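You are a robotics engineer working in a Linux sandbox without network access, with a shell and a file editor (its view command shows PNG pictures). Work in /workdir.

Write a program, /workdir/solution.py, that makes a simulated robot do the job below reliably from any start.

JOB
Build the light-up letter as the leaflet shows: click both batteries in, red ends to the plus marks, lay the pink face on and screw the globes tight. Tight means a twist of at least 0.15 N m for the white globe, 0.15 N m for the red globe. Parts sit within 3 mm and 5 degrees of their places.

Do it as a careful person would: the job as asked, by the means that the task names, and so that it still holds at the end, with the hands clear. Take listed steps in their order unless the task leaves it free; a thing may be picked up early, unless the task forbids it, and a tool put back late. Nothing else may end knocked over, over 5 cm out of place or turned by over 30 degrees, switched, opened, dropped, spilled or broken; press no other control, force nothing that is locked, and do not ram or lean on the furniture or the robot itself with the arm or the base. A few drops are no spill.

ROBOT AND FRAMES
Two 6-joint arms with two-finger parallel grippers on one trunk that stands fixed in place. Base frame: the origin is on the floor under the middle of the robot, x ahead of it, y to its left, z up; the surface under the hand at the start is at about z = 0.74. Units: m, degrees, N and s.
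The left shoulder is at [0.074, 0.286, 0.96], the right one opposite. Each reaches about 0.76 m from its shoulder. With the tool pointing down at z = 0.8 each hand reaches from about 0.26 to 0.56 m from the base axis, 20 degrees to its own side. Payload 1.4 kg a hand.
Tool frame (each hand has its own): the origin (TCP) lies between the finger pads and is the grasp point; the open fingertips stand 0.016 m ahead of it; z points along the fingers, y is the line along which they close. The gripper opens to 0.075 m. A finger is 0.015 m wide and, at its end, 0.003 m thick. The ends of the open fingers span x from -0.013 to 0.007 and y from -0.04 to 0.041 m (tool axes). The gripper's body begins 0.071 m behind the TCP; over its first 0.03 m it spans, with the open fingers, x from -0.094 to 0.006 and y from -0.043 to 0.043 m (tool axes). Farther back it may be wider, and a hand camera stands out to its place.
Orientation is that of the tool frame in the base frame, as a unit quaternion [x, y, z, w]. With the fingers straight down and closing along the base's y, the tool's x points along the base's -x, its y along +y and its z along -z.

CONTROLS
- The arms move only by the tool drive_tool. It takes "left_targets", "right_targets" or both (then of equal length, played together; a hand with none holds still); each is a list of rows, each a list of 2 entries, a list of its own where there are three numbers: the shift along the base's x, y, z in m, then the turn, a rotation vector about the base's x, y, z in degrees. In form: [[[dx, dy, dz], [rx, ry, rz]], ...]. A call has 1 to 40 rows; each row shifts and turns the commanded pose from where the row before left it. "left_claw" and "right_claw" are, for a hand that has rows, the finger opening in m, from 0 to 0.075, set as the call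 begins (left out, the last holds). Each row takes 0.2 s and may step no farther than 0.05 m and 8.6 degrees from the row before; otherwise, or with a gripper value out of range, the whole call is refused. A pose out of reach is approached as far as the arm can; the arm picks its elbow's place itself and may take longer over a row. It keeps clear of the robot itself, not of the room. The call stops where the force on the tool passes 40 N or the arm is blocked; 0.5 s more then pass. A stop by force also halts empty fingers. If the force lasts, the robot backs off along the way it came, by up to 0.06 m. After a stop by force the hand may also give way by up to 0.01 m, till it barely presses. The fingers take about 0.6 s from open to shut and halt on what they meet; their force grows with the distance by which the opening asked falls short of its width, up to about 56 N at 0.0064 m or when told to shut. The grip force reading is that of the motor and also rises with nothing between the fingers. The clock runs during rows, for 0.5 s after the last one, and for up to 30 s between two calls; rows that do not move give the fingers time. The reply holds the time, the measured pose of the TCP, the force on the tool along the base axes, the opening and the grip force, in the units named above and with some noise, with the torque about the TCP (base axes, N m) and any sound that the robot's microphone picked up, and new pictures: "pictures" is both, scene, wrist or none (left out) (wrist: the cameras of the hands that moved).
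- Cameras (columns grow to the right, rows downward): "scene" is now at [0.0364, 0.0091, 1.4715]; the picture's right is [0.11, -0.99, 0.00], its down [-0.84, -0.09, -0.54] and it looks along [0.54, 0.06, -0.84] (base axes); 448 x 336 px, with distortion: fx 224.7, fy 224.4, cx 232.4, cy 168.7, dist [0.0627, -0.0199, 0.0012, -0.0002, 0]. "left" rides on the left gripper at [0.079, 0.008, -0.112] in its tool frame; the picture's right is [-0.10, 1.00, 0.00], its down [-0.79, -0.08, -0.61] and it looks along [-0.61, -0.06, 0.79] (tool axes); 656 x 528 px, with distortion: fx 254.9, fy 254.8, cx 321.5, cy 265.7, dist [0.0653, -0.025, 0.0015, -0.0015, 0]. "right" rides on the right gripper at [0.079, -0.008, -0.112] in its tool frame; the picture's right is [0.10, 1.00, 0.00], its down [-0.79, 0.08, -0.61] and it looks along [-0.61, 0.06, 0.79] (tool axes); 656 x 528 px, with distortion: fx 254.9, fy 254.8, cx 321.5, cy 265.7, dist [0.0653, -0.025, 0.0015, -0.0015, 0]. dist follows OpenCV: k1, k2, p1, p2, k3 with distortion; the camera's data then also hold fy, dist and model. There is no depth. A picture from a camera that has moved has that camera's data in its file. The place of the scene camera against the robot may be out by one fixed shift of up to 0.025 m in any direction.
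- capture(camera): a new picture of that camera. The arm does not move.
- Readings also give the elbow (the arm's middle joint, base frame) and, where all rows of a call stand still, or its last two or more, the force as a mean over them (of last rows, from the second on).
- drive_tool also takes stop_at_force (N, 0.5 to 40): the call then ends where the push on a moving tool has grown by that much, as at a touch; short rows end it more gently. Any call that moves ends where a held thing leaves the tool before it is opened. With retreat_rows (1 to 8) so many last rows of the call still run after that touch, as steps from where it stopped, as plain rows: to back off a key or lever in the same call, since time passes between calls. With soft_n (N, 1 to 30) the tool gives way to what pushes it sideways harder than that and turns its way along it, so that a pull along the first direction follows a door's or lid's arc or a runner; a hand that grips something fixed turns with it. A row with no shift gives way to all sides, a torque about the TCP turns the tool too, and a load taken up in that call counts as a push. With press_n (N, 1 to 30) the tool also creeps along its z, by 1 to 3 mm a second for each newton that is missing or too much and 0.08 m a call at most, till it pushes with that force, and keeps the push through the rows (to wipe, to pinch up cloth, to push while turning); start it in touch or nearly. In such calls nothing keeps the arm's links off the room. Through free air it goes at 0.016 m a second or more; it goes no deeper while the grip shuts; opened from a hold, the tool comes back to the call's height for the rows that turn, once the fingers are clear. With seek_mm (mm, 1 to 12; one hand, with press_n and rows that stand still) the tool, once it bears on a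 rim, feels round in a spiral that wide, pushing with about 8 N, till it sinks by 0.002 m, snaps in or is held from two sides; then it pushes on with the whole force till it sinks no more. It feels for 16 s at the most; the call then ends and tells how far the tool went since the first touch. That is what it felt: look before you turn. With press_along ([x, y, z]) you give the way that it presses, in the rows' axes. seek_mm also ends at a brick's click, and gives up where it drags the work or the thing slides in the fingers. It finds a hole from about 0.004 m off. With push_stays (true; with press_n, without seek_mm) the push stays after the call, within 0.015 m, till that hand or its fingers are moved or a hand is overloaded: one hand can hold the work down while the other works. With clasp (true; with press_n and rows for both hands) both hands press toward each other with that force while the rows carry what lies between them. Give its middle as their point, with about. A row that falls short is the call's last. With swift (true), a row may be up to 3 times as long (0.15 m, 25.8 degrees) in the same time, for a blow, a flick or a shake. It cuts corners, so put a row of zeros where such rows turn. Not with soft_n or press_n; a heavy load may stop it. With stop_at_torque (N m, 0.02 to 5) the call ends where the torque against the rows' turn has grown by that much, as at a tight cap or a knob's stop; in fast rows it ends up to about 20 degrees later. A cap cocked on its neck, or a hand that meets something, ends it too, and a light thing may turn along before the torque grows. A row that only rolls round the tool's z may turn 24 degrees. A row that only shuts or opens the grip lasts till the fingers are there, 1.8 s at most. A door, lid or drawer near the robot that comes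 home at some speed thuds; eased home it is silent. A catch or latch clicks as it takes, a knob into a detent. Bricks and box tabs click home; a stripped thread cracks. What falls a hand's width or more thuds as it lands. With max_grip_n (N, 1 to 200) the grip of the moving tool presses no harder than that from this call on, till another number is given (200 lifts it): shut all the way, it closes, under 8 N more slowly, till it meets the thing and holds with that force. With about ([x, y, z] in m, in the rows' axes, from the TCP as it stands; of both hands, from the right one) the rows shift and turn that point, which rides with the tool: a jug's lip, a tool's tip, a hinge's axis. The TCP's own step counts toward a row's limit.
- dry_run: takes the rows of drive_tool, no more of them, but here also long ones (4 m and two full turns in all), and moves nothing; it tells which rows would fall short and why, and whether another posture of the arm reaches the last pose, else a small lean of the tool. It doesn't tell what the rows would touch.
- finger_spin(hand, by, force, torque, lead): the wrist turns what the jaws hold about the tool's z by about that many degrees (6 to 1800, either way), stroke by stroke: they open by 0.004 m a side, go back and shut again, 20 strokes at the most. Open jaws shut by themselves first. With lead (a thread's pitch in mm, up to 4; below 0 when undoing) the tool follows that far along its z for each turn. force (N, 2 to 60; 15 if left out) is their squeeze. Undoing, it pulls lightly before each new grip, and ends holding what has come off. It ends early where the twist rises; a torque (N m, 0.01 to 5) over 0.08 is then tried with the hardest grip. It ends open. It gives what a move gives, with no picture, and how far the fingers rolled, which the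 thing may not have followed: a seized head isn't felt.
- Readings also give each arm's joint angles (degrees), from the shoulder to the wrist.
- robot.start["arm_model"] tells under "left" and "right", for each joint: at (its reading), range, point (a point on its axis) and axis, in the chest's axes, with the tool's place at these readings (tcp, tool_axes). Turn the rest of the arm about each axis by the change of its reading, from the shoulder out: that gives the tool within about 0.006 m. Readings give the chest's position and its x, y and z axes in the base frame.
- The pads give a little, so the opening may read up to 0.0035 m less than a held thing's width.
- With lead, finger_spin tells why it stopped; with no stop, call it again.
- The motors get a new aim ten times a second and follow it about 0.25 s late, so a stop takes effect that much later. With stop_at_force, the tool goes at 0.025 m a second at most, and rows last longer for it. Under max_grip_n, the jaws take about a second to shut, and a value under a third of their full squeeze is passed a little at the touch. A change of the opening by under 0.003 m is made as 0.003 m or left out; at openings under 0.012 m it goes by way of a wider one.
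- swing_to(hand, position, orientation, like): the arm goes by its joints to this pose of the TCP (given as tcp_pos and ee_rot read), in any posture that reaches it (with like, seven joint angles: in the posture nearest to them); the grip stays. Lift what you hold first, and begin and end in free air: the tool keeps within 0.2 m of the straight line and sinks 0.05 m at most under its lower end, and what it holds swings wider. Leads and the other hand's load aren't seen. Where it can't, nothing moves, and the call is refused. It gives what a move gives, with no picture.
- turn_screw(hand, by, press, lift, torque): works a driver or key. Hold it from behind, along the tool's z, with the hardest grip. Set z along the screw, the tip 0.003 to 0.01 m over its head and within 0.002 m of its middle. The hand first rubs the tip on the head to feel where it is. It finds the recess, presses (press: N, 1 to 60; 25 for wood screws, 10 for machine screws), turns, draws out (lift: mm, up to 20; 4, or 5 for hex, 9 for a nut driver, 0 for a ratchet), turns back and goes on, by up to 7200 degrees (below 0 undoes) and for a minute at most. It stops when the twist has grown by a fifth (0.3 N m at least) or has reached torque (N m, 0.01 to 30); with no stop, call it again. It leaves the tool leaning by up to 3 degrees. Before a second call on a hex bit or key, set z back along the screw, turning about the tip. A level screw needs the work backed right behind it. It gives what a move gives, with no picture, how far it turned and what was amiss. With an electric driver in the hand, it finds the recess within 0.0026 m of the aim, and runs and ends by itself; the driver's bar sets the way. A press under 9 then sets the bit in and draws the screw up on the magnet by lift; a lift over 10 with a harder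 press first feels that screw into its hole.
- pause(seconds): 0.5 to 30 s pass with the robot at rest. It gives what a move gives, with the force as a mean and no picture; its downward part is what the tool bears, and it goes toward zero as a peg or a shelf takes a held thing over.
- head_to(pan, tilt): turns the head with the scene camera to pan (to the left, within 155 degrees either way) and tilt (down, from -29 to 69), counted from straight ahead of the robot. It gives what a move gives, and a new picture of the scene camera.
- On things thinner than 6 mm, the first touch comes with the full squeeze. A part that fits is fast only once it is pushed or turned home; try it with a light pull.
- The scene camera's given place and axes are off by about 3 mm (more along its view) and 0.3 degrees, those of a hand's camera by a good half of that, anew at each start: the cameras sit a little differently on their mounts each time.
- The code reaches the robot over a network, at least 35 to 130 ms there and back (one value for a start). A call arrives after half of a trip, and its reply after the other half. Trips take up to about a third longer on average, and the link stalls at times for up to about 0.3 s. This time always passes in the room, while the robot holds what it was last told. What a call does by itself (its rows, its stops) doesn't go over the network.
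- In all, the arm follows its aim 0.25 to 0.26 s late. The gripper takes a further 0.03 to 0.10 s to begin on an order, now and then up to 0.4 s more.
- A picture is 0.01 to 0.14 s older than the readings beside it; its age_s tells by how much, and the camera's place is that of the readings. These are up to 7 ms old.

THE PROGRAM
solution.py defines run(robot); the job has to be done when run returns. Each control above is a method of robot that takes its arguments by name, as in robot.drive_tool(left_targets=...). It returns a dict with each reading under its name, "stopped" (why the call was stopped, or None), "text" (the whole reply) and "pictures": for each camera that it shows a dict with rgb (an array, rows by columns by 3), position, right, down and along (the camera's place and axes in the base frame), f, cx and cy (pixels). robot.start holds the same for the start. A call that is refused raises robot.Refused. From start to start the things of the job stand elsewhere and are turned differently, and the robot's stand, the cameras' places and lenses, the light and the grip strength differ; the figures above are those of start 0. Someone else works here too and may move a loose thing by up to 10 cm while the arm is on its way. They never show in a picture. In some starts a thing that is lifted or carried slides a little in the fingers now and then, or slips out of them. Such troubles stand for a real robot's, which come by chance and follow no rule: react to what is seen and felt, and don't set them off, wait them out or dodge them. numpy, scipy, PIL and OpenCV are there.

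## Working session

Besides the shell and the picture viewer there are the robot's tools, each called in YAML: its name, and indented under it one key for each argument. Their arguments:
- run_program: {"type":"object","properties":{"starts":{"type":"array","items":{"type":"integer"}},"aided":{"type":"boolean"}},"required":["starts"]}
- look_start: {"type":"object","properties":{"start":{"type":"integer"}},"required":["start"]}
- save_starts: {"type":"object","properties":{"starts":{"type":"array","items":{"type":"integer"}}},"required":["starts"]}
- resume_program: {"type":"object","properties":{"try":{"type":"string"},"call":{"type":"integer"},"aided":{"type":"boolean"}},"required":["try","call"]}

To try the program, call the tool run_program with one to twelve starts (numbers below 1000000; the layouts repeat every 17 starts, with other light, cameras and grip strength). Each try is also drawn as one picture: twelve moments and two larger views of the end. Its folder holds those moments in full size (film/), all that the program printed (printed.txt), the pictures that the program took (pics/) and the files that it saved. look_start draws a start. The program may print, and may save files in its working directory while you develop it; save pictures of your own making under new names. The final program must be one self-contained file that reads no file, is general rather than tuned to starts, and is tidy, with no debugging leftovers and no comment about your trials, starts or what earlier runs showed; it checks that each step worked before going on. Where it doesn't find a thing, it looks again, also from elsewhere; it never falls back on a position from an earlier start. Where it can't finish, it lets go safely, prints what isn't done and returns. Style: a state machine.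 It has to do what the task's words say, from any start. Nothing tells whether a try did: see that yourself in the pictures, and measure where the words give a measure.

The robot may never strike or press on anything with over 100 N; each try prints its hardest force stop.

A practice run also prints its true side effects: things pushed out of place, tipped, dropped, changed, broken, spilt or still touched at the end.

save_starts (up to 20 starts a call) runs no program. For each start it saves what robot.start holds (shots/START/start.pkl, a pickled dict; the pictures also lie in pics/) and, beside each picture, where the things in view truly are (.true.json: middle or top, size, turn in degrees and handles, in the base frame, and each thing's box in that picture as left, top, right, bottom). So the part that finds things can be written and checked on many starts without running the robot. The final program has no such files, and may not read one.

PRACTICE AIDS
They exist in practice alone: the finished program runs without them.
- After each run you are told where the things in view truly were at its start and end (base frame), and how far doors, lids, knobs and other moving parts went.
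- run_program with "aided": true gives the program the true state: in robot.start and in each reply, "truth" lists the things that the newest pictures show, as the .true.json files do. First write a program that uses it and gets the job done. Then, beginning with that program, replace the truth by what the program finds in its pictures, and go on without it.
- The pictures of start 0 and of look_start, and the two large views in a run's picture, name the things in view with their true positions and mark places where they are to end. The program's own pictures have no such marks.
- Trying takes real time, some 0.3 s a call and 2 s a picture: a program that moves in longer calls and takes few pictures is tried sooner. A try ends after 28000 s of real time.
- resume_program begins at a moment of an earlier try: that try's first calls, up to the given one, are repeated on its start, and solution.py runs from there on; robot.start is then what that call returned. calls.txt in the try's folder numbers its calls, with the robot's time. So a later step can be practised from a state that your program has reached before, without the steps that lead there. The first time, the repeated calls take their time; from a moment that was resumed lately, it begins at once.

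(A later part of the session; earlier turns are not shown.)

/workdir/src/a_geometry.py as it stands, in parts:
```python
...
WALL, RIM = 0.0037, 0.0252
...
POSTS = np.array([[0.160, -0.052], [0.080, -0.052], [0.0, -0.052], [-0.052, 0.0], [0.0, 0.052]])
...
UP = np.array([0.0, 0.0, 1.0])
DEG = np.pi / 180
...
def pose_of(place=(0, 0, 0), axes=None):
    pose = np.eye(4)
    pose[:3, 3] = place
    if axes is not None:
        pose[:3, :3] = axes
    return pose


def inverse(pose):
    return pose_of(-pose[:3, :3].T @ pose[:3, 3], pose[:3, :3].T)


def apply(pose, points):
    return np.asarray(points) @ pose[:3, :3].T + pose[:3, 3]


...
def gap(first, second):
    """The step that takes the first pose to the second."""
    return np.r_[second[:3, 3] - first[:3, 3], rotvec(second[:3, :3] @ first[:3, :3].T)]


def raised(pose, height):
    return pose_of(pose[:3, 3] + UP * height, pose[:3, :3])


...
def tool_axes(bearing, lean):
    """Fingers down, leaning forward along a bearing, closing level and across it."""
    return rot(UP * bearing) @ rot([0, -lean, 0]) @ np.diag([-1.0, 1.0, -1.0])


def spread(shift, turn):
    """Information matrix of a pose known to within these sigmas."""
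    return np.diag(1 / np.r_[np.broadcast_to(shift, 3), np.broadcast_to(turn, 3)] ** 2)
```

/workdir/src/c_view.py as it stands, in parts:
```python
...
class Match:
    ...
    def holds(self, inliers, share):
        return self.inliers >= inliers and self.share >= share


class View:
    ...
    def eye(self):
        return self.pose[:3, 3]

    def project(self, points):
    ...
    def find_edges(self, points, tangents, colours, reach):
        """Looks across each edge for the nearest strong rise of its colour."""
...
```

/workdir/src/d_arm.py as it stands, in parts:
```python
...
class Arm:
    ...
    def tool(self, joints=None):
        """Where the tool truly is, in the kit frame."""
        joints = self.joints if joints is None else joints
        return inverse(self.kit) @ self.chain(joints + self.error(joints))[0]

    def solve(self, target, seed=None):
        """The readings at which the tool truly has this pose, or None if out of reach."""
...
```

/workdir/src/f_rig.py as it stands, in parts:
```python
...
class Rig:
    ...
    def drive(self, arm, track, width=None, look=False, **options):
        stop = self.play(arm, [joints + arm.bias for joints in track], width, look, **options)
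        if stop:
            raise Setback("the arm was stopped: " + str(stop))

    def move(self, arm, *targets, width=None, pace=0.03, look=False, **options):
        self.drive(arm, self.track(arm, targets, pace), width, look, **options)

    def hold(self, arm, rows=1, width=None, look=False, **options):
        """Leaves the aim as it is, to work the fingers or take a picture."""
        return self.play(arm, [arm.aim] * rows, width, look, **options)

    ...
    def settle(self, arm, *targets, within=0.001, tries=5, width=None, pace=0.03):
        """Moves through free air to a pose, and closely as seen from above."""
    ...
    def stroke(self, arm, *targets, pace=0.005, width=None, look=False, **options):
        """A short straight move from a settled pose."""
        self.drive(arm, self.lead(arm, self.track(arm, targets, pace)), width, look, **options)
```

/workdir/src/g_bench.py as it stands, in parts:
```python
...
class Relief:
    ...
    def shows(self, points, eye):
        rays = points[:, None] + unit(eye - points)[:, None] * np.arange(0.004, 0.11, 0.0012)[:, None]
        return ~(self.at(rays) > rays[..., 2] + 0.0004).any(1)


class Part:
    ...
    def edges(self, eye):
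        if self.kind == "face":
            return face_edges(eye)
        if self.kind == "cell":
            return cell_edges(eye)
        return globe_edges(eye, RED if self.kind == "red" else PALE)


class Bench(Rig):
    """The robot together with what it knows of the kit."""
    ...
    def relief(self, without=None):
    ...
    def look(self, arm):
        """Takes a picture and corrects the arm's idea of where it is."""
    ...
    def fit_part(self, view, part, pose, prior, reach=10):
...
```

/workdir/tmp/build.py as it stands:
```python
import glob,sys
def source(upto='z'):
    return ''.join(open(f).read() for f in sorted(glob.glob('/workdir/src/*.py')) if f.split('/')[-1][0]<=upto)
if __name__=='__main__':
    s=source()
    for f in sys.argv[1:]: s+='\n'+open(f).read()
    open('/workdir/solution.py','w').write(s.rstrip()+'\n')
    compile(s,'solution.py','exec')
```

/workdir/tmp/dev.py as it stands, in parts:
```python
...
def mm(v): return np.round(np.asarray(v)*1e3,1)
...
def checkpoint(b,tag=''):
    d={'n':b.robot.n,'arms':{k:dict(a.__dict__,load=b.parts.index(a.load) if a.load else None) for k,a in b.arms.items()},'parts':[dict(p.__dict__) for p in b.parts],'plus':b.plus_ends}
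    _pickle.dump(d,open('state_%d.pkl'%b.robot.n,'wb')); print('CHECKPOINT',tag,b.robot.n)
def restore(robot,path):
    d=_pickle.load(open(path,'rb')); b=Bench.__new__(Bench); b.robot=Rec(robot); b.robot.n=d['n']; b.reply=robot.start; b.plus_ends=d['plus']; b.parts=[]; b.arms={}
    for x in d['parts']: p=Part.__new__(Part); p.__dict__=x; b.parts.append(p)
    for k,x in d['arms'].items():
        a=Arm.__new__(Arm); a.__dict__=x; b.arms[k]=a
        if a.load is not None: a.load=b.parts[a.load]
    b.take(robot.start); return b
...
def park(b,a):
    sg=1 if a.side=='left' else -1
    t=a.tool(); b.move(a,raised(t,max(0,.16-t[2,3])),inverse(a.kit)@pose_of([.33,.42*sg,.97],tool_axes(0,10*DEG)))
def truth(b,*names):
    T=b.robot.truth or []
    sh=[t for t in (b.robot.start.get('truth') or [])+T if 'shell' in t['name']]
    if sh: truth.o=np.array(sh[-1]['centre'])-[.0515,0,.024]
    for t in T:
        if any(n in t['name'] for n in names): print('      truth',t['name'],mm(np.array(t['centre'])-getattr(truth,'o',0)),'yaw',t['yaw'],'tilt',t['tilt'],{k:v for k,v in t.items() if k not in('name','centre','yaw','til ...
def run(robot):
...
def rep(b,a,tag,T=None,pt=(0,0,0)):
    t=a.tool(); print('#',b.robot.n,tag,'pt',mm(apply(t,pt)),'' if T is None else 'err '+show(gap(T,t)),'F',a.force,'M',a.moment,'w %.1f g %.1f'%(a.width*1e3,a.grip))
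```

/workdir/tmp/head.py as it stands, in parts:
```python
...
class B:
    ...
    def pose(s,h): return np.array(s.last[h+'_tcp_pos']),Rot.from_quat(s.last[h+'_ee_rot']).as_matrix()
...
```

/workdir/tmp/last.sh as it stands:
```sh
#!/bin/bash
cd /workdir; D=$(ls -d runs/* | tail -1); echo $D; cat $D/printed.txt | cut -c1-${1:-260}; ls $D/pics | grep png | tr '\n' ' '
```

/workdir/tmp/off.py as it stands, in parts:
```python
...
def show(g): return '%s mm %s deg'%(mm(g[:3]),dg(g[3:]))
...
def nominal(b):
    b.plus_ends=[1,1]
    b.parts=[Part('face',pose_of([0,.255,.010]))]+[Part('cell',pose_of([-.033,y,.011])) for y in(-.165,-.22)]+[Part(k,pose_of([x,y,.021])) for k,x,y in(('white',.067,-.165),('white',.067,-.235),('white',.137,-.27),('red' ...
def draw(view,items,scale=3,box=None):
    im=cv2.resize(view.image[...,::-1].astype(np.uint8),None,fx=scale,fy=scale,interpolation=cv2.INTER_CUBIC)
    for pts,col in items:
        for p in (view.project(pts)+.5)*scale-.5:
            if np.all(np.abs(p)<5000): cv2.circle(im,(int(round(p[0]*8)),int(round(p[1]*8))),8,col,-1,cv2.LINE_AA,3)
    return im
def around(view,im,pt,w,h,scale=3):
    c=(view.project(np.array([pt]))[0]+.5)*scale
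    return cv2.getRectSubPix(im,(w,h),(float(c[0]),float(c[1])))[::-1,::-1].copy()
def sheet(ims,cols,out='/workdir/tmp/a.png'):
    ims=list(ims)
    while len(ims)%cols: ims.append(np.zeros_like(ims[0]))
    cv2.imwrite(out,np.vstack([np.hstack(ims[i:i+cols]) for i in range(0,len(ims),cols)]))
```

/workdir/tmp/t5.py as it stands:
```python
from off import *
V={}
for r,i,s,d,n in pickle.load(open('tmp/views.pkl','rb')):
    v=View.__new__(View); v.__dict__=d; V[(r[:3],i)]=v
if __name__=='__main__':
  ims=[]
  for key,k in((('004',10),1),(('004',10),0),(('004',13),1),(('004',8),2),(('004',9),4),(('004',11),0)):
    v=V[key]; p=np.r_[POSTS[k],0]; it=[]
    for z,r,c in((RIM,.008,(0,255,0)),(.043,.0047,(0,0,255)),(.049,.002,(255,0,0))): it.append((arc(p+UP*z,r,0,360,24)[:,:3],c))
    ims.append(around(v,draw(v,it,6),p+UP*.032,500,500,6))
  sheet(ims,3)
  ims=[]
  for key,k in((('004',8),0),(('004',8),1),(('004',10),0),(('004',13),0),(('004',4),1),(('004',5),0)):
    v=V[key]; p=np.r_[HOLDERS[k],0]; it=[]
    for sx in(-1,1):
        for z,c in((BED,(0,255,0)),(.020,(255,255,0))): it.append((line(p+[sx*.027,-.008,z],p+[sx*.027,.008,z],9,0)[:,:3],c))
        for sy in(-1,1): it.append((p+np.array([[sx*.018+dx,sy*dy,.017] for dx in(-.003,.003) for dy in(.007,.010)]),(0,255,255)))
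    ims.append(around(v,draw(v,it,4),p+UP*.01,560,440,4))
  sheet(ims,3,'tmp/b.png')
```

resume_program:
  try: "012_start11"
  call: 54
  aided: true

```text
start 11: the program ran to its end; ended at 100 s after 15 calls; force stops 0; side effects: none; picture: runs/014_start11/film.png
truly, at the start (base frame, m): marquee letter face middle [0.346, 0.265, 0.763], turned 0.0 degrees; battery middle [0.262, -0.155, 0.76], turned 0.0 degrees; battery middle [0.262, -0.21, 0.76], turned 0.0 degrees; white globe middle [0.362, -0.155, 0.768], turned -90.0 degrees; red globe middle [0.362, -0.295, 0.768], turned -90.0 degrees; white globe middle [0.362, -0.225, 0.768], turned -90.0 degrees; red globe middle [0.432, -0.19, 0.768], turned -90.0 degrees; white globe middle [0.432, -0.26, 0.768], turned -90.0 degrees; marquee letter shell middle [0.346, 0.01, 0.773], turned 0.0 degrees; marquee letter work board middle [0.347, 0.01, 0.75], turned -90.0 degrees; marquee letter leaflet middle [0.679, 0.08, 0.873], turned -80.0 degrees
truly, at the end (base frame, m): marquee letter face middle [0.346, 0.265, 0.763], turned 0.0 degrees; battery middle [0.336, -0.041, 0.764], turned 1.0 degrees; battery middle [0.416, -0.041, 0.764], turned 0.0 degrees; white globe middle [0.362, -0.155, 0.768], turned -90.0 degrees; red globe middle [0.362, -0.295, 0.768], turned -90.0 degrees; white globe middle [0.362, -0.225, 0.768], turned -90.0 degrees; red globe middle [0.432, -0.19, 0.768], turned -90.0 degrees; white globe middle [0.432, -0.26, 0.768], turned -90.0 degrees; marquee letter shell middle [0.347, 0.011, 0.773], turned 0.0 degrees; marquee letter work board middle [0.347, 0.01, 0.75], turned -90.0 degrees; marquee letter leaflet middle [0.679, 0.08, 0.873],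 turned -80.0 degrees; lanyard peg middle [0.33, 0.727, 0.772], turned -90.0 degrees; lanyard peg middle [0.38, 0.727, 0.772], turned -90.0 degrees; drying block middle [0.355, 0.752, 0.748], turned -90.0 degrees
0.0 tilt 8 {}
      truth battery [120.5 -52.   15. ] yaw 0.0 tilt 2 {}
# 60 press 0 pt [ 49.1 -51.1  26.6] err [2.  0.8 4.6] mm [ 0.4 -0.4  0.1] deg F [ 0.1 -0.3  2.1] M [ 0.07 -0.05 -0.03] w 0.0 g 37.6
      truth battery [ 40.5 -52.   18. ] yaw 1.0 tilt 7 {}
      truth battery [120.5 -52.   15. ] yaw 0.0 tilt 2 {}
# 61 press -5 pt [ 49.  -50.8  26.2] err [1.9 1.1 4.2] mm [ 0.4 -0.4  0.1] deg F [-0.3  0.2  4.2] M [-0.02  0.05  0.  ] w 0.0 g 38.0
      truth battery [ 40.5 -52.   18. ] yaw 1.0 tilt 7 {}
      truth battery [120.5 -52.   15. ] yaw 0.0 tilt 2 {}
# 62 press -10 pt [ 48.9 -50.7  25.9] err [1.7 1.2 3.8] mm [ 0.4 -0.4  0.2] deg F [-0.2 -0.9  6.6] M [-0.06  0.07  0.  ] w 0.0 g 38.3
      truth battery [ 40.5 -52.   18. ] yaw 1.0 tilt 7 {}
      truth battery [120.5 -52.   15. ] yaw 0.0 tilt 2 {}
   [call 63 t=93.7] None ['heard: snap']
# 63 press -15 pt [ 49.8 -50.1  22.3] err [2.6 1.7 0.2] mm [ 0.5 -0.6  0.1] deg F [-1.  -0.2  8.3] M [0.01 0.07 0.01] w 0.0 g 37.9
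      truth battery [ 40.5 -52.   15. ] yaw 1.0 tilt 4 {}
      truth battery [120.5 -52.   15. ] yaw 0.0 tilt 2 {}
# 64 press -20 pt [ 49.6 -50.   22.1] err [2.4 1.9 0. ] mm [ 0.5 -0.6  0.2] deg F [-1.3 -1.  10. ] M [-0.03  0.04 -0.03] w 0.0 g 38.2
      truth battery [ 40.5 -52.   15. ] yaw 1.0 tilt 4 {}
      truth battery [120.5 -52.   15. ] yaw 0.0 tilt 2 {}
# 65 press -25 pt [ 49.6 -49.8  21.7] err [ 2.5  2.  -0.3] mm [ 0.5 -0.6  0.2] deg F [-1.5 -1.3 13.4] M [-0.09  0.11 -0.06] w 0.0 g 37.7
      truth battery [ 40.5 -52.   15. ] yaw 1.0 tilt 4 {}
      truth battery [120.5 -52.   15. ] yaw 0.0 tilt 2 {}
# 66 press -30 pt [ 49.8 -49.8  21.3] err [ 2.6  2.  -0.7] mm [ 0.5 -0.6  0.3] deg F [-2.1 -1.7 15. ] M [-0.06  0.09 -0.05] w 0.0 g 37.9
      truth battery [ 40.5 -52.   15. ] yaw 1.0 tilt 5 {}
      truth battery [120.5 -52.   15. ] yaw 0.0 tilt 2 {}
# 67 press -35 pt [ 49.8 -49.9  21.1] err [ 2.7  1.9 -0.9] mm [ 0.7 -0.5  0.4] deg F [-2.1 -2.  16.6] M [-0.07  0.14  0.02] w 0.0 g 38.2
      truth battery [ 40.5 -52.   15. ] yaw 1.0 tilt 5 {}
      truth battery [120.5 -52.   15. ] yaw 0.0 tilt 2 {}
# 68 press -40 pt [ 49.8 -49.8  20.7] err [ 2.7  2.  -1.3] mm [ 0.6 -0.5  0.4] deg F [-2.6 -3.7 20.1] M [-0.08  0.09 -0.03] w 0.0 g 37.9
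      truth battery [ 40.5 -52.   15. ] yaw 1.0 tilt 6 {}
      truth battery [120.5 -52.   15. ] yaw 0.0 tilt 2 {}
      truth battery [ 40.5 -52.   15. ] yaw 1.0 tilt 5 {}
      truth battery [120.5 -52.   15. ] yaw 0.0 tilt 2 {}
CHECKPOINT  69
```

```bash
cd /workdir && cat > tmp/t6.py <<'EOF'
from off import *
from t5 import V
b=Bench.__new__(Bench); nominal(b)
def trial(key,part,prior,sc=4,size=(420,330)):
    v=V[key]; m=b.fit_part(v,part,part.pose,prior,6)
    E=part.edges(apply(inverse(m.pose),v.eye)); E=E[b.relief(part).shows(apply(m.pose,E[:,:3]),v.eye)]
    P=apply(m.pose,E[:,:3]); hits,n,f,seen=v.find_edges(P,E[:,3:6]@m.pose[:3,:3].T,E[:,6:],2)
    good=f&(np.abs(((v.project(P)-hits)*n).sum(1))<1)
    print(key,part.kind,m.inliers,round(m.share,2),show(gap(part.pose,m.pose)))
    c=apply(part.pose,[.04,-.02,0]) if part.kind=='face' else part.pose[:3,3]
    return around(v,draw(v,[(P[good],(0,255,0)),(P[seen&~good],(0,0,255))],sc),c,*size,sc)
ims=[]
for key,k in((('004',18),1),(('004',19),1),(('004',19),2),(('004',6),1),(('003',12),2),(('004',2),1),(('003',11),1),(('003',0),1)):
    ims.append(trial(key,b.parts[k],spread([.005,.005,.0005],[.001,.05,.1])))
for key,k in((('004',18),3),(('004',17),5),(('004',17),7),(('004',16),4),(('004',16),6),(('004',19),3),(('004',4),3),(('003',11),7)):
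    ims.append(trial(key,b.parts[k],spread([.005,.005,.005],.001)))
sheet(ims,4)
ims=[trial(key,b.parts[0],spread([.005,.005,.002],[.01,.01,.1]),2,(800,700)) for key in(('004',21),('004',23),('003',8),('003',9))]
sheet(ims,2,'tmp/b.png')
EOF
python3 tmp/t6.py
```

```text
('004', 18) cell 61 0.82 [-1.1  0.  -0.3] mm [0.  0.1 0. ] deg
('004', 19) cell 59 0.8 [-0.9  1.3 -0.8] mm [-0.   0.2  0.2] deg
('004', 19) cell 63 0.85 [-0.8  1.1 -1.1] mm [-0.  -1.3 -0.7] deg
('004', 6) cell 56 0.76 [-1.  -0.2 -0.5] mm [ 0.   0.2 -1.7] deg
('003', 12) cell 66 0.89 [-1.  -0.4 -0.2] mm [-0.   0.3 -0.2] deg
('004', 2) cell 73 0.99 [-1.   0.8 -0.2] mm [-0.   0.5  0.7] deg
('003', 11) cell 50 0.78 [-0.5 -0.  -0.4] mm [-0.  -4.3 -1.9] deg
('003', 0) cell 71 0.96 [-1.8 -0.7 -0.1] mm [-0.   0.3  0.1] deg
('004', 18) white 48 0.8 [-2.6 -0.9  2.8] mm [0. 0. 0.] deg
('004', 17) white 26 0.43 [-5.3  0.9  2.5] mm [0. 0. 0.] deg
('004', 17) red 50 0.83 [ 1.7  0.6 -0.7] mm [0. 0. 0.] deg
('004', 16) white 60 1.0 [-1.5 -0.3  2.9] mm [0. 0. 0.] deg
('004', 16) red 58 0.97 [ 1.4 -1.2 -2.6] mm [0. 0. 0.] deg
('004', 19) white 43 0.72 [-3.1 -2.5  2.2] mm [0. 0. 0.] deg
('004', 4) white 55 0.92 [-0.4  1.2  1.5] mm [0. 0. 0.] deg
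('003', 11) red 53 0.88 [ 4.7  1.3 -5.9] mm [0. 0. 0.] deg
('004', 21) face 135 1.0 [-0.  0. -0.] mm [-0.  -0.1 -0.1] deg
('004', 23) face 219 1.0 [-0.5 -0.5  0.4] mm [-0.1 -0.2  0.1] deg
('003', 8) face 134 1.0 [-0.   0.2 -0.2] mm [-0.  -0.  -0.1] deg
('003', 9) face 85 1.0 [ 0.4 -0.1 -0. ] mm [ 0.2 -0.2 -0.2] deg
```

View /workdir/tmp/a.png

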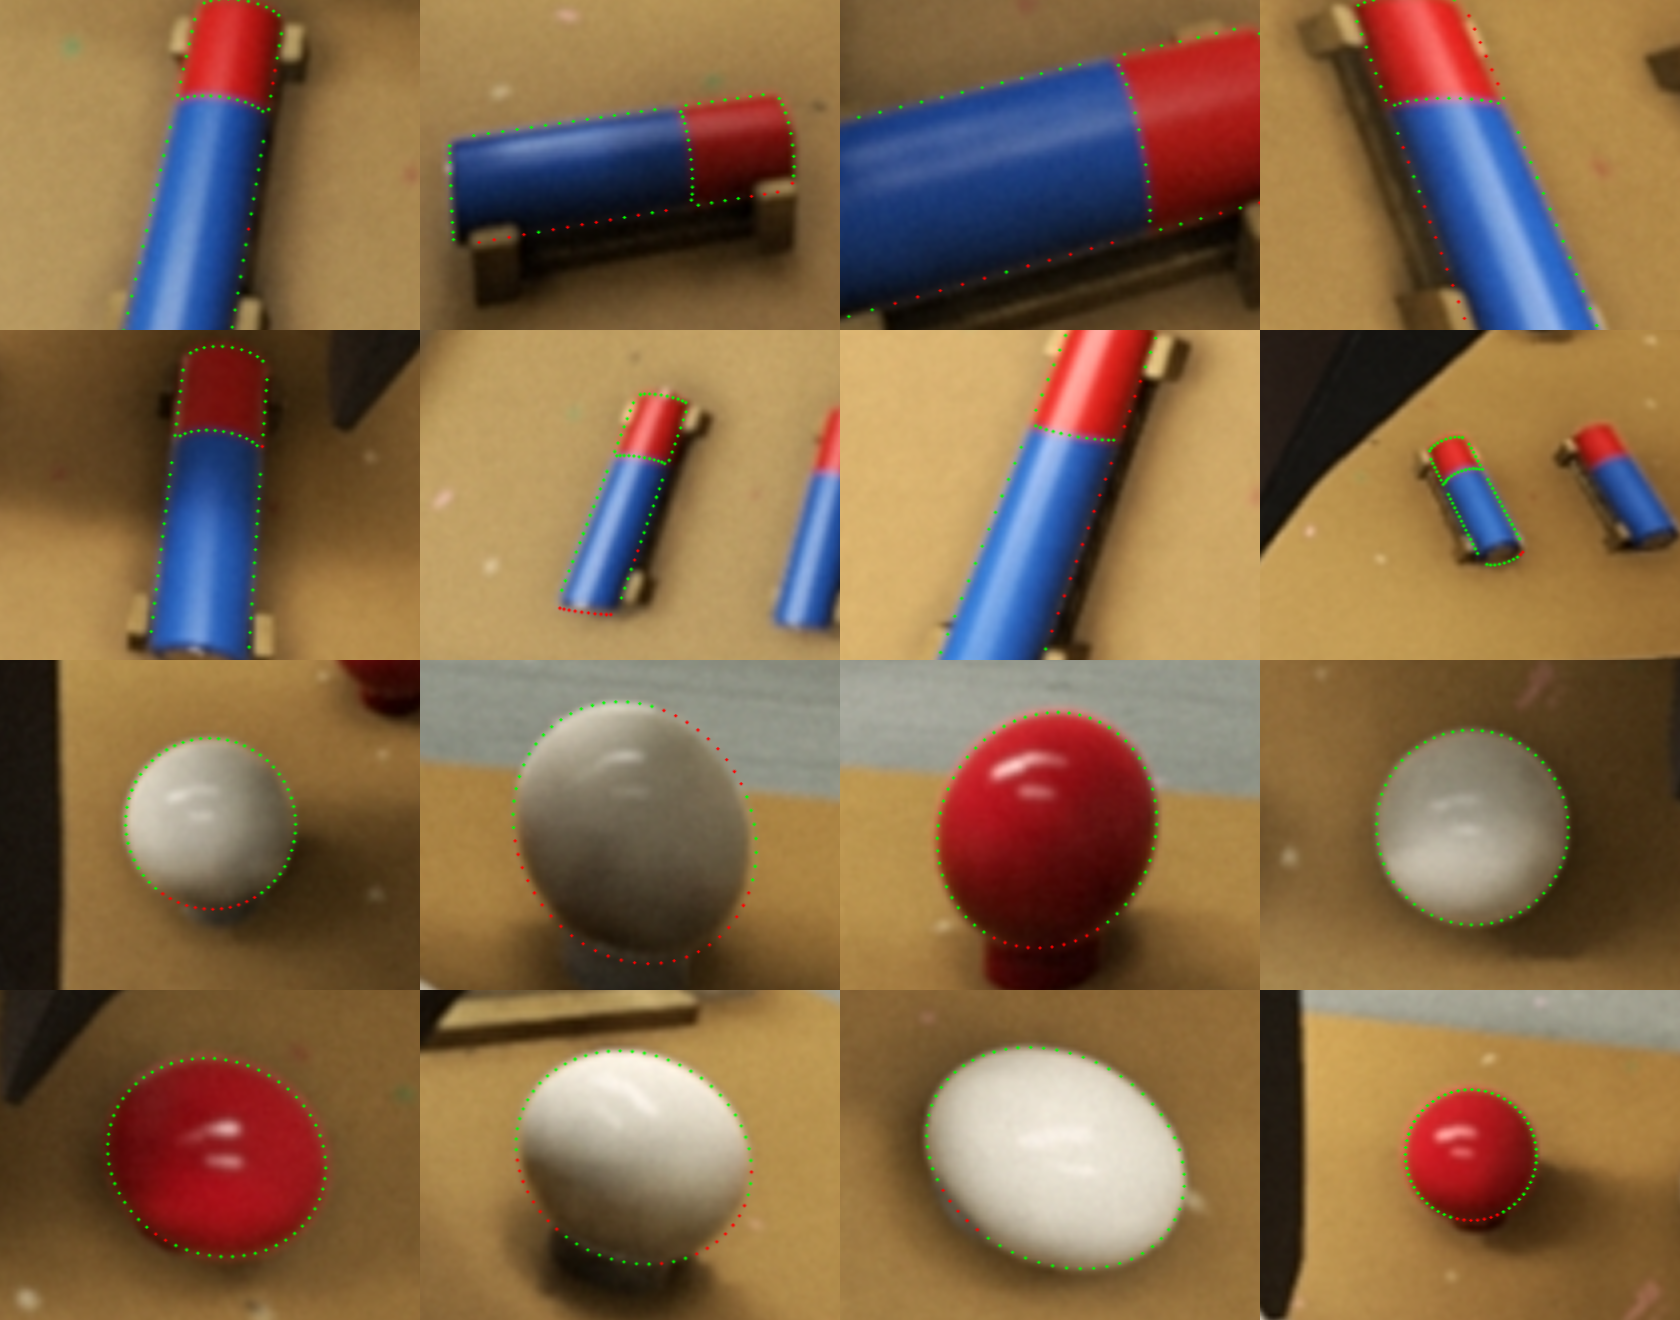

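View /workdir/tmp/b.png

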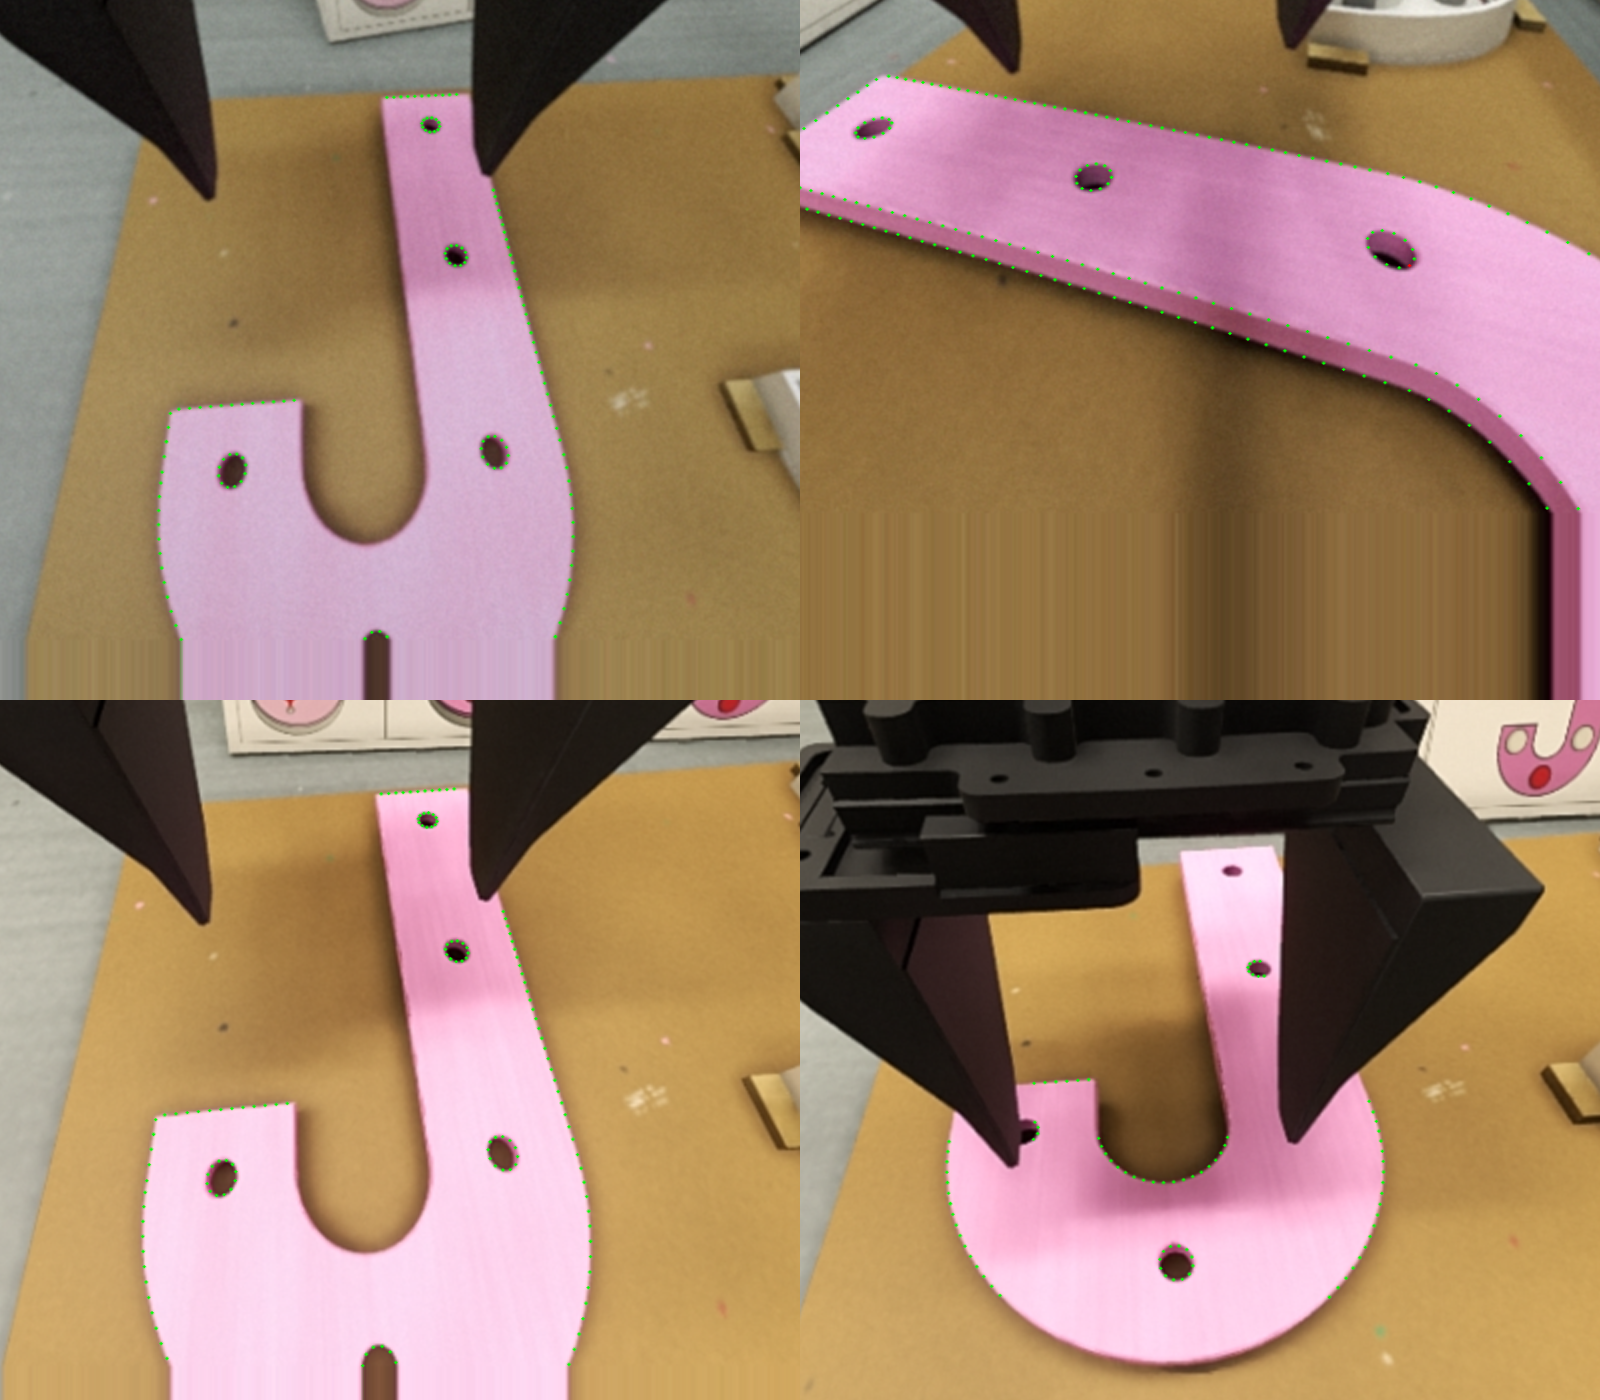

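```bash
cd /workdir && cat >> tmp/dev.py <<'EOF'
def warm(b,a):
    sg=1 if a.side=='right' else -1
    for p,be,le in(([0.02,-.08*sg,.2],10,15),([0.03,-.03*sg,.13],60,25),([0.05,-.05*sg,.11],0,25)):
        b.move(a,pose_of(p,tool_axes(be*sg*DEG,le*DEG)),look=True); b.look(a)
def see_held(b,a,prior):
    v=b.look(a); p=a.load; m=b.fit_part(v,p,a.tool()@p.in_hand,prior,6)
    print('      held',m.inliers,'%.2f'%m.share,'shift',show(gap(a.tool()@p.in_hand,m.pose)),'at',show(gap(np.eye(4),m.pose)))
    if m.holds(30,.6): p.in_hand=inverse(a.tool())@m.pose
EOF
cat > tmp/x7.py <<'EOF'
def main(robot):
    b=restore(robot,'/workdir/runs/014_start11/state_69.pkl'); park(b,b.arms['right']); a=b.arms['left']
    warm(b,a)
    f=b.parts[0]
    R=tool_axes(0,10*DEG); off=np.array([0,0,.016])
    grip=pose_of(np.array([.032,-.052,.0015])-R@off,R)
    b.move(a,raised(f.pose@grip,.06),width=.075,look=True); v=b.look(a)
    m=b.fit_part(v,f,f.pose,spread([.005,.005,.0005],[.002,.002,.1])); f.pose=m.pose; print(m.inliers,show(gap(np.eye(4),f.pose)))
    G=f.pose@grip
    b.settle(a,raised(G,.012)); rep(b,a,'hover',raised(G,.012)); b.look(a)
    b.stroke(a,G,look=True); rep(b,a,'down',G,off)
    b.hold(a,4,width=0,look=True); rep(b,a,'shut',G,off); truth(b,'face')
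    f.in_hand=inverse(a.tool())@f.pose; a.load=f
    P=spread(.002,.02)
    see_held(b,a,P)
    b.move(a,raised(G,.02),look=True); rep(b,a,'lift',None,off); truth(b,'face'); see_held(b,a,P)
    S=pose_of([0,0,RIM])
    def at(z): return raised(S,z)@inverse(f.in_hand)
    b.move(a,raised(G,.07),at(.06),look=True); rep(b,a,'over',None,off); truth(b,'face'); see_held(b,a,P)
    b.settle(a,at(.036)); see_held(b,a,P); truth(b,'face')
    b.settle(a,at(.034),within=.0007); see_held(b,a,P); truth(b,'face')
    checkpoint(b)
    for d in (.02,.012,.006,0,-.005,-.01):
        b.drive(a,[a.solve(at(d))]*2,look=True); rep(b,a,'press %s'%d,at(0),off); truth(b,'face'); see_held(b,a,P)
    b.drive(a,[a.solve(at(0))]*2); b.hold(a,3,width=.07,look=True); truth(b,'face')
    T=a.tool(); f.pose=T@f.in_hand; f.in_hand=None; a.load=None; f.seat=0
    b.move(a,raised(T,.07),look=True); truth(b,'face'); b.look(a)
    checkpoint(b)
EOF
python3 tmp/build.py tmp/dev.py tmp/x7.py
```

```text
(no output)
```

resume_program:
  try: "014_start11"
  call: 69
  aided: true

```text
start 11: the program ran to its end; ended at 149 s after 28 calls; force stops 0; side effects: none; picture: runs/015_start11/film.png
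truly, at the start (base frame, m): marquee letter face middle [0.346, 0.265, 0.763], turned 0.0 degrees; battery middle [0.262, -0.155, 0.76], turned 0.0 degrees; battery middle [0.262, -0.21, 0.76], turned 0.0 degrees; white globe middle [0.362, -0.155, 0.768], turned -90.0 degrees; red globe middle [0.362, -0.295, 0.768], turned -90.0 degrees; white globe middle [0.362, -0.225, 0.768], turned -90.0 degrees; red globe middle [0.432, -0.19, 0.768], turned -90.0 degrees; white globe middle [0.432, -0.26, 0.768], turned -90.0 degrees; marquee letter shell middle [0.346, 0.01, 0.773], turned 0.0 degrees; marquee letter work board middle [0.347, 0.01, 0.75], turned -90.0 degrees; marquee letter leaflet middle [0.679, 0.08, 0.873], turned -80.0 degrees
truly, at the end (base frame, m): marquee letter face middle [0.348, 0.011, 0.779], turned 0.0 degrees; white globe middle [0.362, -0.155, 0.768], turned -90.0 degrees; red globe middle [0.362, -0.295, 0.768], turned -90.0 degrees; white globe middle [0.362, -0.225, 0.768], turned -90.0 degrees; red globe middle [0.432, -0.19, 0.768], turned -90.0 degrees; white globe middle [0.432, -0.26, 0.768], turned -90.0 degrees; marquee letter shell middle [0.347, 0.011, 0.773], turned 0.0 degrees; marquee letter work board middle [0.347, 0.01, 0.75], turned -90.0 degrees; marquee letter leaflet middle [0.679, 0.08, 0.873], turned -80.0 degrees
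 -0.4  0.1] deg F [ 0.  -1.5  0.5] M [-0.01  0.02  0.02] w 53.4 g 50.7
      truth marquee letter face [54.5  0.  54. ] yaw 0.0 tilt 1 {}
   look call 89 inliers 27 share 0.90 [ 0.7  0.5 -0. ] mm [ 0.2 -0.1  0. ] deg
      held 158 0.84 shift [ 0.  0. -0.] mm [ 0.  0. -0.] deg at [ 1.5 -1.6 49.2] mm [-0.5 -0.4  0. ] deg
# 90 press 0.012 pt [ 31.2 -52.1  43.9] err [-0.1  0.  17.3] mm [-0.1 -0.1 -0. ] deg F [ 0.5 -1.3  1.1] M [ 0.1  -0.02  0.04] w 53.4 g 50.8
      truth marquee letter face [52.5  1.  47. ] yaw 0.0 tilt 0 {}
   look call 90 inliers 28 share 0.93 [0.9 0.5 0. ] mm [ 0.2 -0.1  0. ] deg
      held 161 0.86 shift [-0. -0.  0.] mm [-0.  0. -0.] deg at [-0.2 -0.  42.4] mm [-0.1 -0.  -0. ] deg
# 91 press 0.006 pt [ 30.8 -52.6  37.4] err [-0.6 -0.5 10.8] mm [-0.2 -0.   0. ] deg F [-0.1  1.   0.3] M [0.03 0.05 0.03] w 53.4 g 50.7
      truth marquee letter face [52.5  0.  40. ] yaw 0.0 tilt 0 {}
   look call 91 inliers 26 share 0.93 [ 0.9  0.5 -0. ] mm [ 0.2 -0.1  0. ] deg
      held 136 0.77 shift [0.  0.  0.1] mm [-0.1 -0.1 -0. ] deg at [-0.6 -0.5 35.8] mm [-0.3 -0.1 -0. ] deg
# 92 press 0 pt [ 30.7 -52.9  30.4] err [-0.8 -0.8  3.9] mm [-0.2 -0.1 -0. ] deg F [ 0.8 -0.6 -1.2] M [ 0.02 -0.01  0.  ] w 53.4 g 50.4
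      truth marquee letter face [52.5  0.  33. ] yaw 0.0 tilt 0 {}
   look call 92 inliers 21 share 1.00 [0.7 0.6 0.1] mm [ 0.2 -0.1 -0. ] deg
      held 133 0.81 shift [ 0.  -0.  -0.1] mm [ 0.1 -0.   0. ] deg at [-0.7 -0.8 28.8] mm [-0.1 -0.1 -0. ] deg
# 93 press -0.005 pt [ 31.2 -52.8  28.1] err [-0.3 -0.7  1.5] mm [-0.1 -0.1 -0. ] deg F [-0.9  0.6  1.3] M [ 0.06  0.04 -0.02] w 53.4 g 50.9
      truth marquee letter face [52.5  0.  30. ] yaw 0.0 tilt 0 {}
   look call 93 inliers 20 share 1.00 [0.7 0.4 0.1] mm [ 0.2 -0.1 -0. ] deg
      held 128 0.78 shift [-0.4 -0.1 -0.6] mm [ 0.2 -0.1  0.1] deg at [-0.6 -0.7 25.9] mm [ 0.  -0.2  0. ] deg
# 94 press -0.01 pt [ 31.2 -52.8  27.8] err [-0.5 -0.8  0.4] mm [-0.  -0.1  0.1] deg F [-1.  -0.4  3.9] M [ 0.33 -0.05  0.1 ] w 53.4 g 51.1
      truth marquee letter face [52.5  0.  30. ] yaw 0.0 tilt 0 {}
   look call 94 inliers 20 share 1.00 [0.9 0.6 0.2] mm [ 0.2 -0.2 -0. ] deg
      held 129 0.78 shift [ 0. -0. -0.] mm [ 0. -0.  0.] deg at [-0.5 -0.8 25.5] mm [-0.  -0.1  0.1] deg
      truth marquee letter face [52.5  0.  30. ] yaw 0.0 tilt 0 {}
      truth marquee letter face [52.5  0.  30. ] yaw 0.0 tilt 0 {}
   look call 97 inliers 172 share 0.87 [-0.6 -0.7 -0.3] mm [-0. -0.  0.] deg
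CHECKPOINT  97
```

```bash
/workdir/tmp/last.sh | head -40
```

```text
runs/015_start11
   look call 71 inliers 333 share 0.99 [-7.1  2.9  2.5] mm [-0.6 -0.1  2. ] deg
   look call 72 inliers 348 share 0.98 [1.  1.2 0.1] mm [0.2 0.1 0. ] deg
   look call 73 inliers 253 share 0.99 [ 0.4 -0.7 -0.4] mm [-0.2 -0.2 -0.2] deg
   look call 74 inliers 214 share 0.98 [ 0.4 -1.5  0.8] mm [-0.3 -0.   0.1] deg
226 [ -1.5 254.3  10.5] mm [-0.  -0.2  0.1] deg
# 76 hover pt [ 27.6 201.6  39.5] err [-0.1 -0.7 -0.4] mm [ 0.2 -0.   0.1] deg F [-1.1  0.3 -0.3] M [ 0.   -0.01 -0.02] w 75.0 g 0.1
   look call 77 inliers 147 share 0.99 [0.7 0.3 0.1] mm [-0.  -0.1  0. ] deg
# 78 down pt [ 30.  202.3  12. ] err [-0.5 -0.1 -0.2] mm [ 0.2  0.  -0. ] deg F [-1.3  0.   1.5] M [ 0.07  0.11 -0.03] w 75.0 g 0.1
# 79 shut pt [ 30.2 202.7  11.6] err [-0.4  0.4 -0.6] mm [ 0.1 -0.  -0.1] deg F [-1.49  0.36  0.43] M [ 0.   -0.06  0.05] w 53.4 g 50.8
      truth marquee letter face [ 51.5 254.   15. ] yaw 0.0 tilt 0 {}
   look call 79 inliers 122 share 0.94 [ 0.1 -0.1  0.1] mm [-0.1 -0.  -0. ] deg
      held 179 0.96 shift [ 0.4  0.6 -0.1] mm [ 0.3 -0.2 -0.2] deg at [ -0.9 254.6  10.5] mm [ 0.3 -0.4 -0.1] deg
# 80 lift pt [ 28.6 203.6  29.1]  F [-0.1  0.2 -3. ] M [-0.06 -0.07 -0.02] w 53.4 g 51.1
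      truth marquee letter face [ 49.5 255.   32. ] yaw 0.0 tilt 1 {}
   look call 80 inliers 146 share 0.95 [-0.2 -0.1  0.1] mm [-0.   0.  -0.1] deg
      held 177 0.95 shift [ 0. -0. -0.] mm [-0.  0.  0.] deg at [ -3.  255.5  28.5] mm [ 0.4  0.3 -0.1] deg
# 81 over pt [ 30.9 -50.2  85. ]  F [-3.5  4.5 -1.6] M [-0.11 -0.06 -0.05] w 53.4 g 50.9
      truth marquee letter face [53.5  3.  88. ] yaw 0.0 tilt 0 {}
   look call 81 inliers 37 share 0.97 [ 0.7  0.4 -0.1] mm [ 0.2 -0.2  0. ] deg
      held 158 0.84 shift [-0.1  0.1 -0. ] mm [0.1 0.1 0. ] deg at [-0.2  2.1 83.7] mm [-0.  -0.  -0.3] deg
   look call 84 inliers 34 share 1.00 [ 0.3  0.3 -0.3] mm [ 0.2 -0.2 -0. ] deg
      held 160 0.86 shift [ 0.1 -0.1 -0. ] mm [ 0. -0.  0.] deg at [-0.1  0.6 61.1] mm [0.2 0.  0. ] deg
      truth marquee letter face [52.5  2.  65. ] yaw 0.0 tilt 0 {}
   look call 88 inliers 32 share 0.89 [ 0.4  0.5 -0.1] mm [ 0.2 -0.1 -0. ] deg
      held 159 0.85 shift [-0.  0.  0.] mm [ 0. -0.  0.] deg at [-0.2  0.5 58.9] mm [0.1 0.  0. ] deg
      truth marquee letter face [53.5  2.  63. ] yaw 0.0 tilt 0 {}
CHECKPOINT  88
# 89 press 0.02 pt [ 32.9 -53.7  51.2] err [ 1.4 -1.4 24.7] mm [-0.5 -0.4  0.1] deg F [ 0.  -1.5  0.5] M [-0.01  0.02  0.02] w 53.4 g 50.7
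      truth marquee letter face [54.5  0.  54. ] yaw 0.0 tilt 1 {}
   look call 89 inliers 27 share 0.90 [ 0.7  0.5 -0. ] mm [ 0.2 -0.1  0. ] deg
      held 158 0.84 shift [ 0.  0. -0.] mm [ 0.  0. -0.] deg at [ 1.5 -1.6 49.2] mm [-0.5 -0.4  0. ] deg
# 90 press 0.012 pt [ 31.2 -52.1  43.9] err [-0.1  0.  17.3] mm [-0.1 -0.1 -0. ] deg F [ 0.5 -1.3  1.1] M [ 0.1  -0.02  0.04] w 53.4 g 50.8
      truth marquee letter face [52.5  1.  47. ] yaw 0.0 tilt 0 {}
   look call 90 inliers 28 share 0.93 [0.9 0.5 0. ] mm [ 0.2 -0.1  0. ] deg
      held 161 0.86 shift [-0. -0.  0.] mm [-0.  0. -0.] deg at [-0.2 -0.  42.4] mm [-0.1 -0.  -0. ] deg
# 91 press 0.006 pt [ 30.8 -52.6  37.4] err [-0.6 -0.5 10.8] mm [-0.2 -0.   0. ] deg F [-0.1  1.   0.3] M [0.03 0.05 0.03] w 53.4 g 50.7
      truth marquee letter face [52.5  0.  40. ] yaw 0.0 tilt 0 {}
   look call 91 inliers 26 share 0.93 [ 0.9  0.5 -0. ] mm [ 0.2 -0.1  0. ] deg
      held 136 0.77 shift [0.  0.  0.1] mm [-0.1 -0.1 -0. ] deg at [-0.6 -0.5 35.8] mm [-0.3 -0.1 -0. ] deg
```

```bash
cd /workdir && cat > tmp/x8.py <<'EOF'
def main(robot):
    b=restore(robot,'/workdir/runs/015_start11/state_97.pkl'); park(b,b.arms['left']); a=b.arms['right']
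    g=b.parts[3]
    off=np.array([0,0,.003])
    def at(p,be=0,le=0):
        R=tool_axes(be*DEG,le*DEG); return pose_of(np.array(p)-R@off,R)
    b.move(a,at([.02,-.165,.15]),width=.055,look=True); b.look(a)
    b.move(a,at([.06,-.165,.09],30),look=True); v=b.look(a)
    m=b.fit_part(v,g,g.pose,spread([.005,.005,.0003],.001)); g.pose=m.pose; print(m.inliers,mm(g.pose[:3,3]))
    G=at(g.pose[:3,3],30)
    b.settle(a,raised(G,.032)); rep(b,a,'hover',raised(G,.032)); b.look(a)
    b.stroke(a,G,look=True); rep(b,a,'down',G,off)
    b.hold(a,4,width=0,look=True); rep(b,a,'shut',G,off); truth(b,'white')
    g.in_hand=inverse(a.tool())@g.pose; g.in_hand[1,3]=0; a.load=g; print(mm(g.in_hand[:3,3])); off=g.in_hand[:3,3].copy()
    b.move(a,raised(G,.02),look=True); rep(b,a,'lift',None,off); truth(b,'white')
    P=np.r_[POSTS[2],.054]
    b.move(a,raised(G,.08),at(P+UP*.05,80),look=True); b.look(a); rep(b,a,'over',None,off); truth(b,'white')
    b.settle(a,at(P+UP*.026,80),within=.0007); b.look(a); rep(b,a,'hover',None,off); truth(b,'white')
    checkpoint(b)
    for d in (.014,.008,.002,-.004):
        b.drive(a,[a.solve(at(P+UP*d,80))]*2,look=True); rep(b,a,'press %s'%d,None,off); truth(b,'white')
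    checkpoint(b)
    for be in range(60,-41,-20):
        b.drive(a,[a.solve(at(P+UP*d,x)) for x in (be+13,be+7,be,be)],look=True); rep(b,a,'turn %s'%be,None,off); truth(b,'white')
    checkpoint(b)
EOF
sed -i "s/if any(n in t\['name'\] for n in names): print/if any(n in t['name'] for n in names) and ('globe' not in t['name'] or t['centre'][2]>.772 or t['tilt'] or t['yaw']!=-90): print/" tmp/dev.py
python3 tmp/build.py tmp/dev.py tmp/x8.py
```

```text
(no output)
```

resume_program:
  try: "015_start11"
  call: 97
  aided: true

```text
start 11: the program ran to its end; ended at 192 s after 24 calls; force stops 0; side effects: marquee globe1 is still touched; picture: runs/016_start11/film.png
truly, at the start (base frame, m): marquee letter face middle [0.346, 0.265, 0.763], turned 0.0 degrees; battery middle [0.262, -0.155, 0.76], turned 0.0 degrees; battery middle [0.262, -0.21, 0.76], turned 0.0 degrees; white globe middle [0.362, -0.155, 0.768], turned -90.0 degrees; red globe middle [0.362, -0.295, 0.768], turned -90.0 degrees; white globe middle [0.362, -0.225, 0.768], turned -90.0 degrees; red globe middle [0.432, -0.19, 0.768], turned -90.0 degrees; white globe middle [0.432, -0.26, 0.768], turned -90.0 degrees; marquee letter shell middle [0.346, 0.01, 0.773], turned 0.0 degrees; marquee letter work board middle [0.347, 0.01, 0.75], turned -90.0 degrees; marquee letter leaflet middle [0.679, 0.08, 0.873], turned -80.0 degrees
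truly, at the end (base frame, m): marquee letter face middle [0.348, 0.011, 0.78], turned 0.0 degrees; white globe middle [0.296, -0.041, 0.808], turned -159.0 degrees; red globe middle [0.362, -0.295, 0.768], turned -90.0 degrees; white globe middle [0.362, -0.225, 0.768], turned -90.0 degrees; red globe middle [0.432, -0.19, 0.768], turned -90.0 degrees; white globe middle [0.432, -0.26, 0.768], turned -90.0 degrees; marquee letter shell middle [0.347, 0.011, 0.774], turned 0.0 degrees; marquee letter work board middle [0.347, 0.01, 0.75], turned -90.0 degrees; lanyard peg middle [0.33, 0.727, 0.772], turned -90.0 degrees; lanyard peg middle [0.38, 0.727, 0.772], turned -90.0 degrees; marquee letter leaflet middle [0.679, 0.08, 0.873], turned -80.0 degrees; drying block middle [0.355, 0.752, 0.748], turned -90.0 degrees
6.    21. ] err [-1.   0.2 -0.2] mm [0.1 0.2 0.2] deg F [-0.2  1.1  1.2] M [-0.01  0.05  0.03] w 54.7 g 0.0
# 106 shut pt [  65.4 -166.4   21.1] err [-0.7 -0.1 -0.1] mm [-0.1  0.1 -0.2] deg F [0.48 0.21 1.1 ] M [-0.03 -0.01  0.01] w 32.1 g 50.7
[-0.7  0.   2.9]
# 107 lift pt [  65.  -166.    39.6]  F [ 3.6  0.5 -2.4] M [ 0.08 -0.04  0.  ] w 32.1 g 51.0
      truth white globe [  66.5 -166.    36. ] yaw -90.0 tilt 0 {}
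   look call 108 inliers 86 share 0.75 [-0.3 -1.3  0. ] mm [-0.3  0.2 -0.1] deg
# 108 over pt [ -1.1 -53.8 105. ]  F [-2.3 -5.  -0.9] M [ 0.08 -0.04  0.  ] w 32.1 g 51.1
      truth white globe [ -0.5 -52.  101. ] yaw -40.0 tilt 0 {}
   look call 111 inliers 98 share 0.69 [-0.6 -0.8 -0.1] mm [-0.3  0.2  0.2] deg
# 111 hover pt [ -0.8 -53.5  79.6]  F [-0.4 -0.8 -0.6] M [0.01 0.   0.  ] w 32.1 g 50.5
      truth white globe [ -0.5 -52.   76. ] yaw -40.0 tilt 0 {}
CHECKPOINT  111
# 112 press 0.014 pt [ -0.2 -51.9  70.4]  F [ 0.   0.7 -0.6] M [0.   0.02 0.02] w 32.1 g 50.8
      truth white globe [  0.5 -51.   67. ] yaw -40.0 tilt 0 {}
# 113 press 0.008 pt [  0.2 -51.4  65.5]  F [-0.5  0.4  0.3] M [0.01 0.02 0.02] w 32.1 g 50.7
      truth white globe [  0.5 -51.   62. ] yaw -40.0 tilt 1 {}
# 114 press 0.002 pt [ -0.5 -52.   63.2]  F [-1.4 -3.6  4.4] M [0.06 0.45 0.  ] w 32.1 g 50.9
      truth white globe [  0.5 -52.   59. ] yaw -40.0 tilt 0 {}
# 115 press -0.004 pt [ -0.5 -52.2  62.9]  F [1.8 1.3 6.8] M [ 0.06  0.64 -0.02] w 32.1 g 50.3
      truth white globe [  0.5 -52.   59. ] yaw -40.0 tilt 0 {}
CHECKPOINT  115
# 116 turn 60 pt [ -0.4 -52.1  62.7]  F [-0.8 -0.6  6.5] M [0.07 0.16 0.05] w 32.1 g 50.5
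      truth white globe [  0.5 -52.   60. ] yaw -59.0 tilt 0 {}
# 117 turn 40 pt [ -0.3 -52.2  62.5]  F [-2.1 -2.2  5.2] M [ 0.13 -0.08  0.05] w 32.1 g 50.7
      truth white globe [  0.5 -52.   59. ] yaw -79.0 tilt 0 {}
# 118 turn 20 pt [ -0.1 -51.8  62.3]  F [0. 0. 6.] M [0.07 0.14 0.06] w 32.1 g 51.3
      truth white globe [  0.5 -52.   59. ] yaw -99.0 tilt 0 {}
# 119 turn 0 pt [ -1.  -50.9  62. ]  F [ 1.4 -0.5  7.2] M [-0.06  0.04  0.06] w 32.1 g 51.1
      truth white globe [  0.5 -52.   59. ] yaw -119.0 tilt 0 {}
# 120 turn -20 pt [ -0.2 -50.9  62.1]  F [1.7 0.2 6.5] M [-0.12  0.02 -0.01] w 32.1 g 51.3
      truth white globe [  0.5 -52.   59. ] yaw -139.0 tilt 0 {}
# 121 turn -40 pt [ -0.5 -50.   62.1]  F [-0.4  0.6  3.6] M [-0.14  0.06  0.05] w 32.1 g 50.9
      truth white globe [  0.5 -52.   58. ] yaw -159.0 tilt 0 {}
CHECKPOINT  121
```

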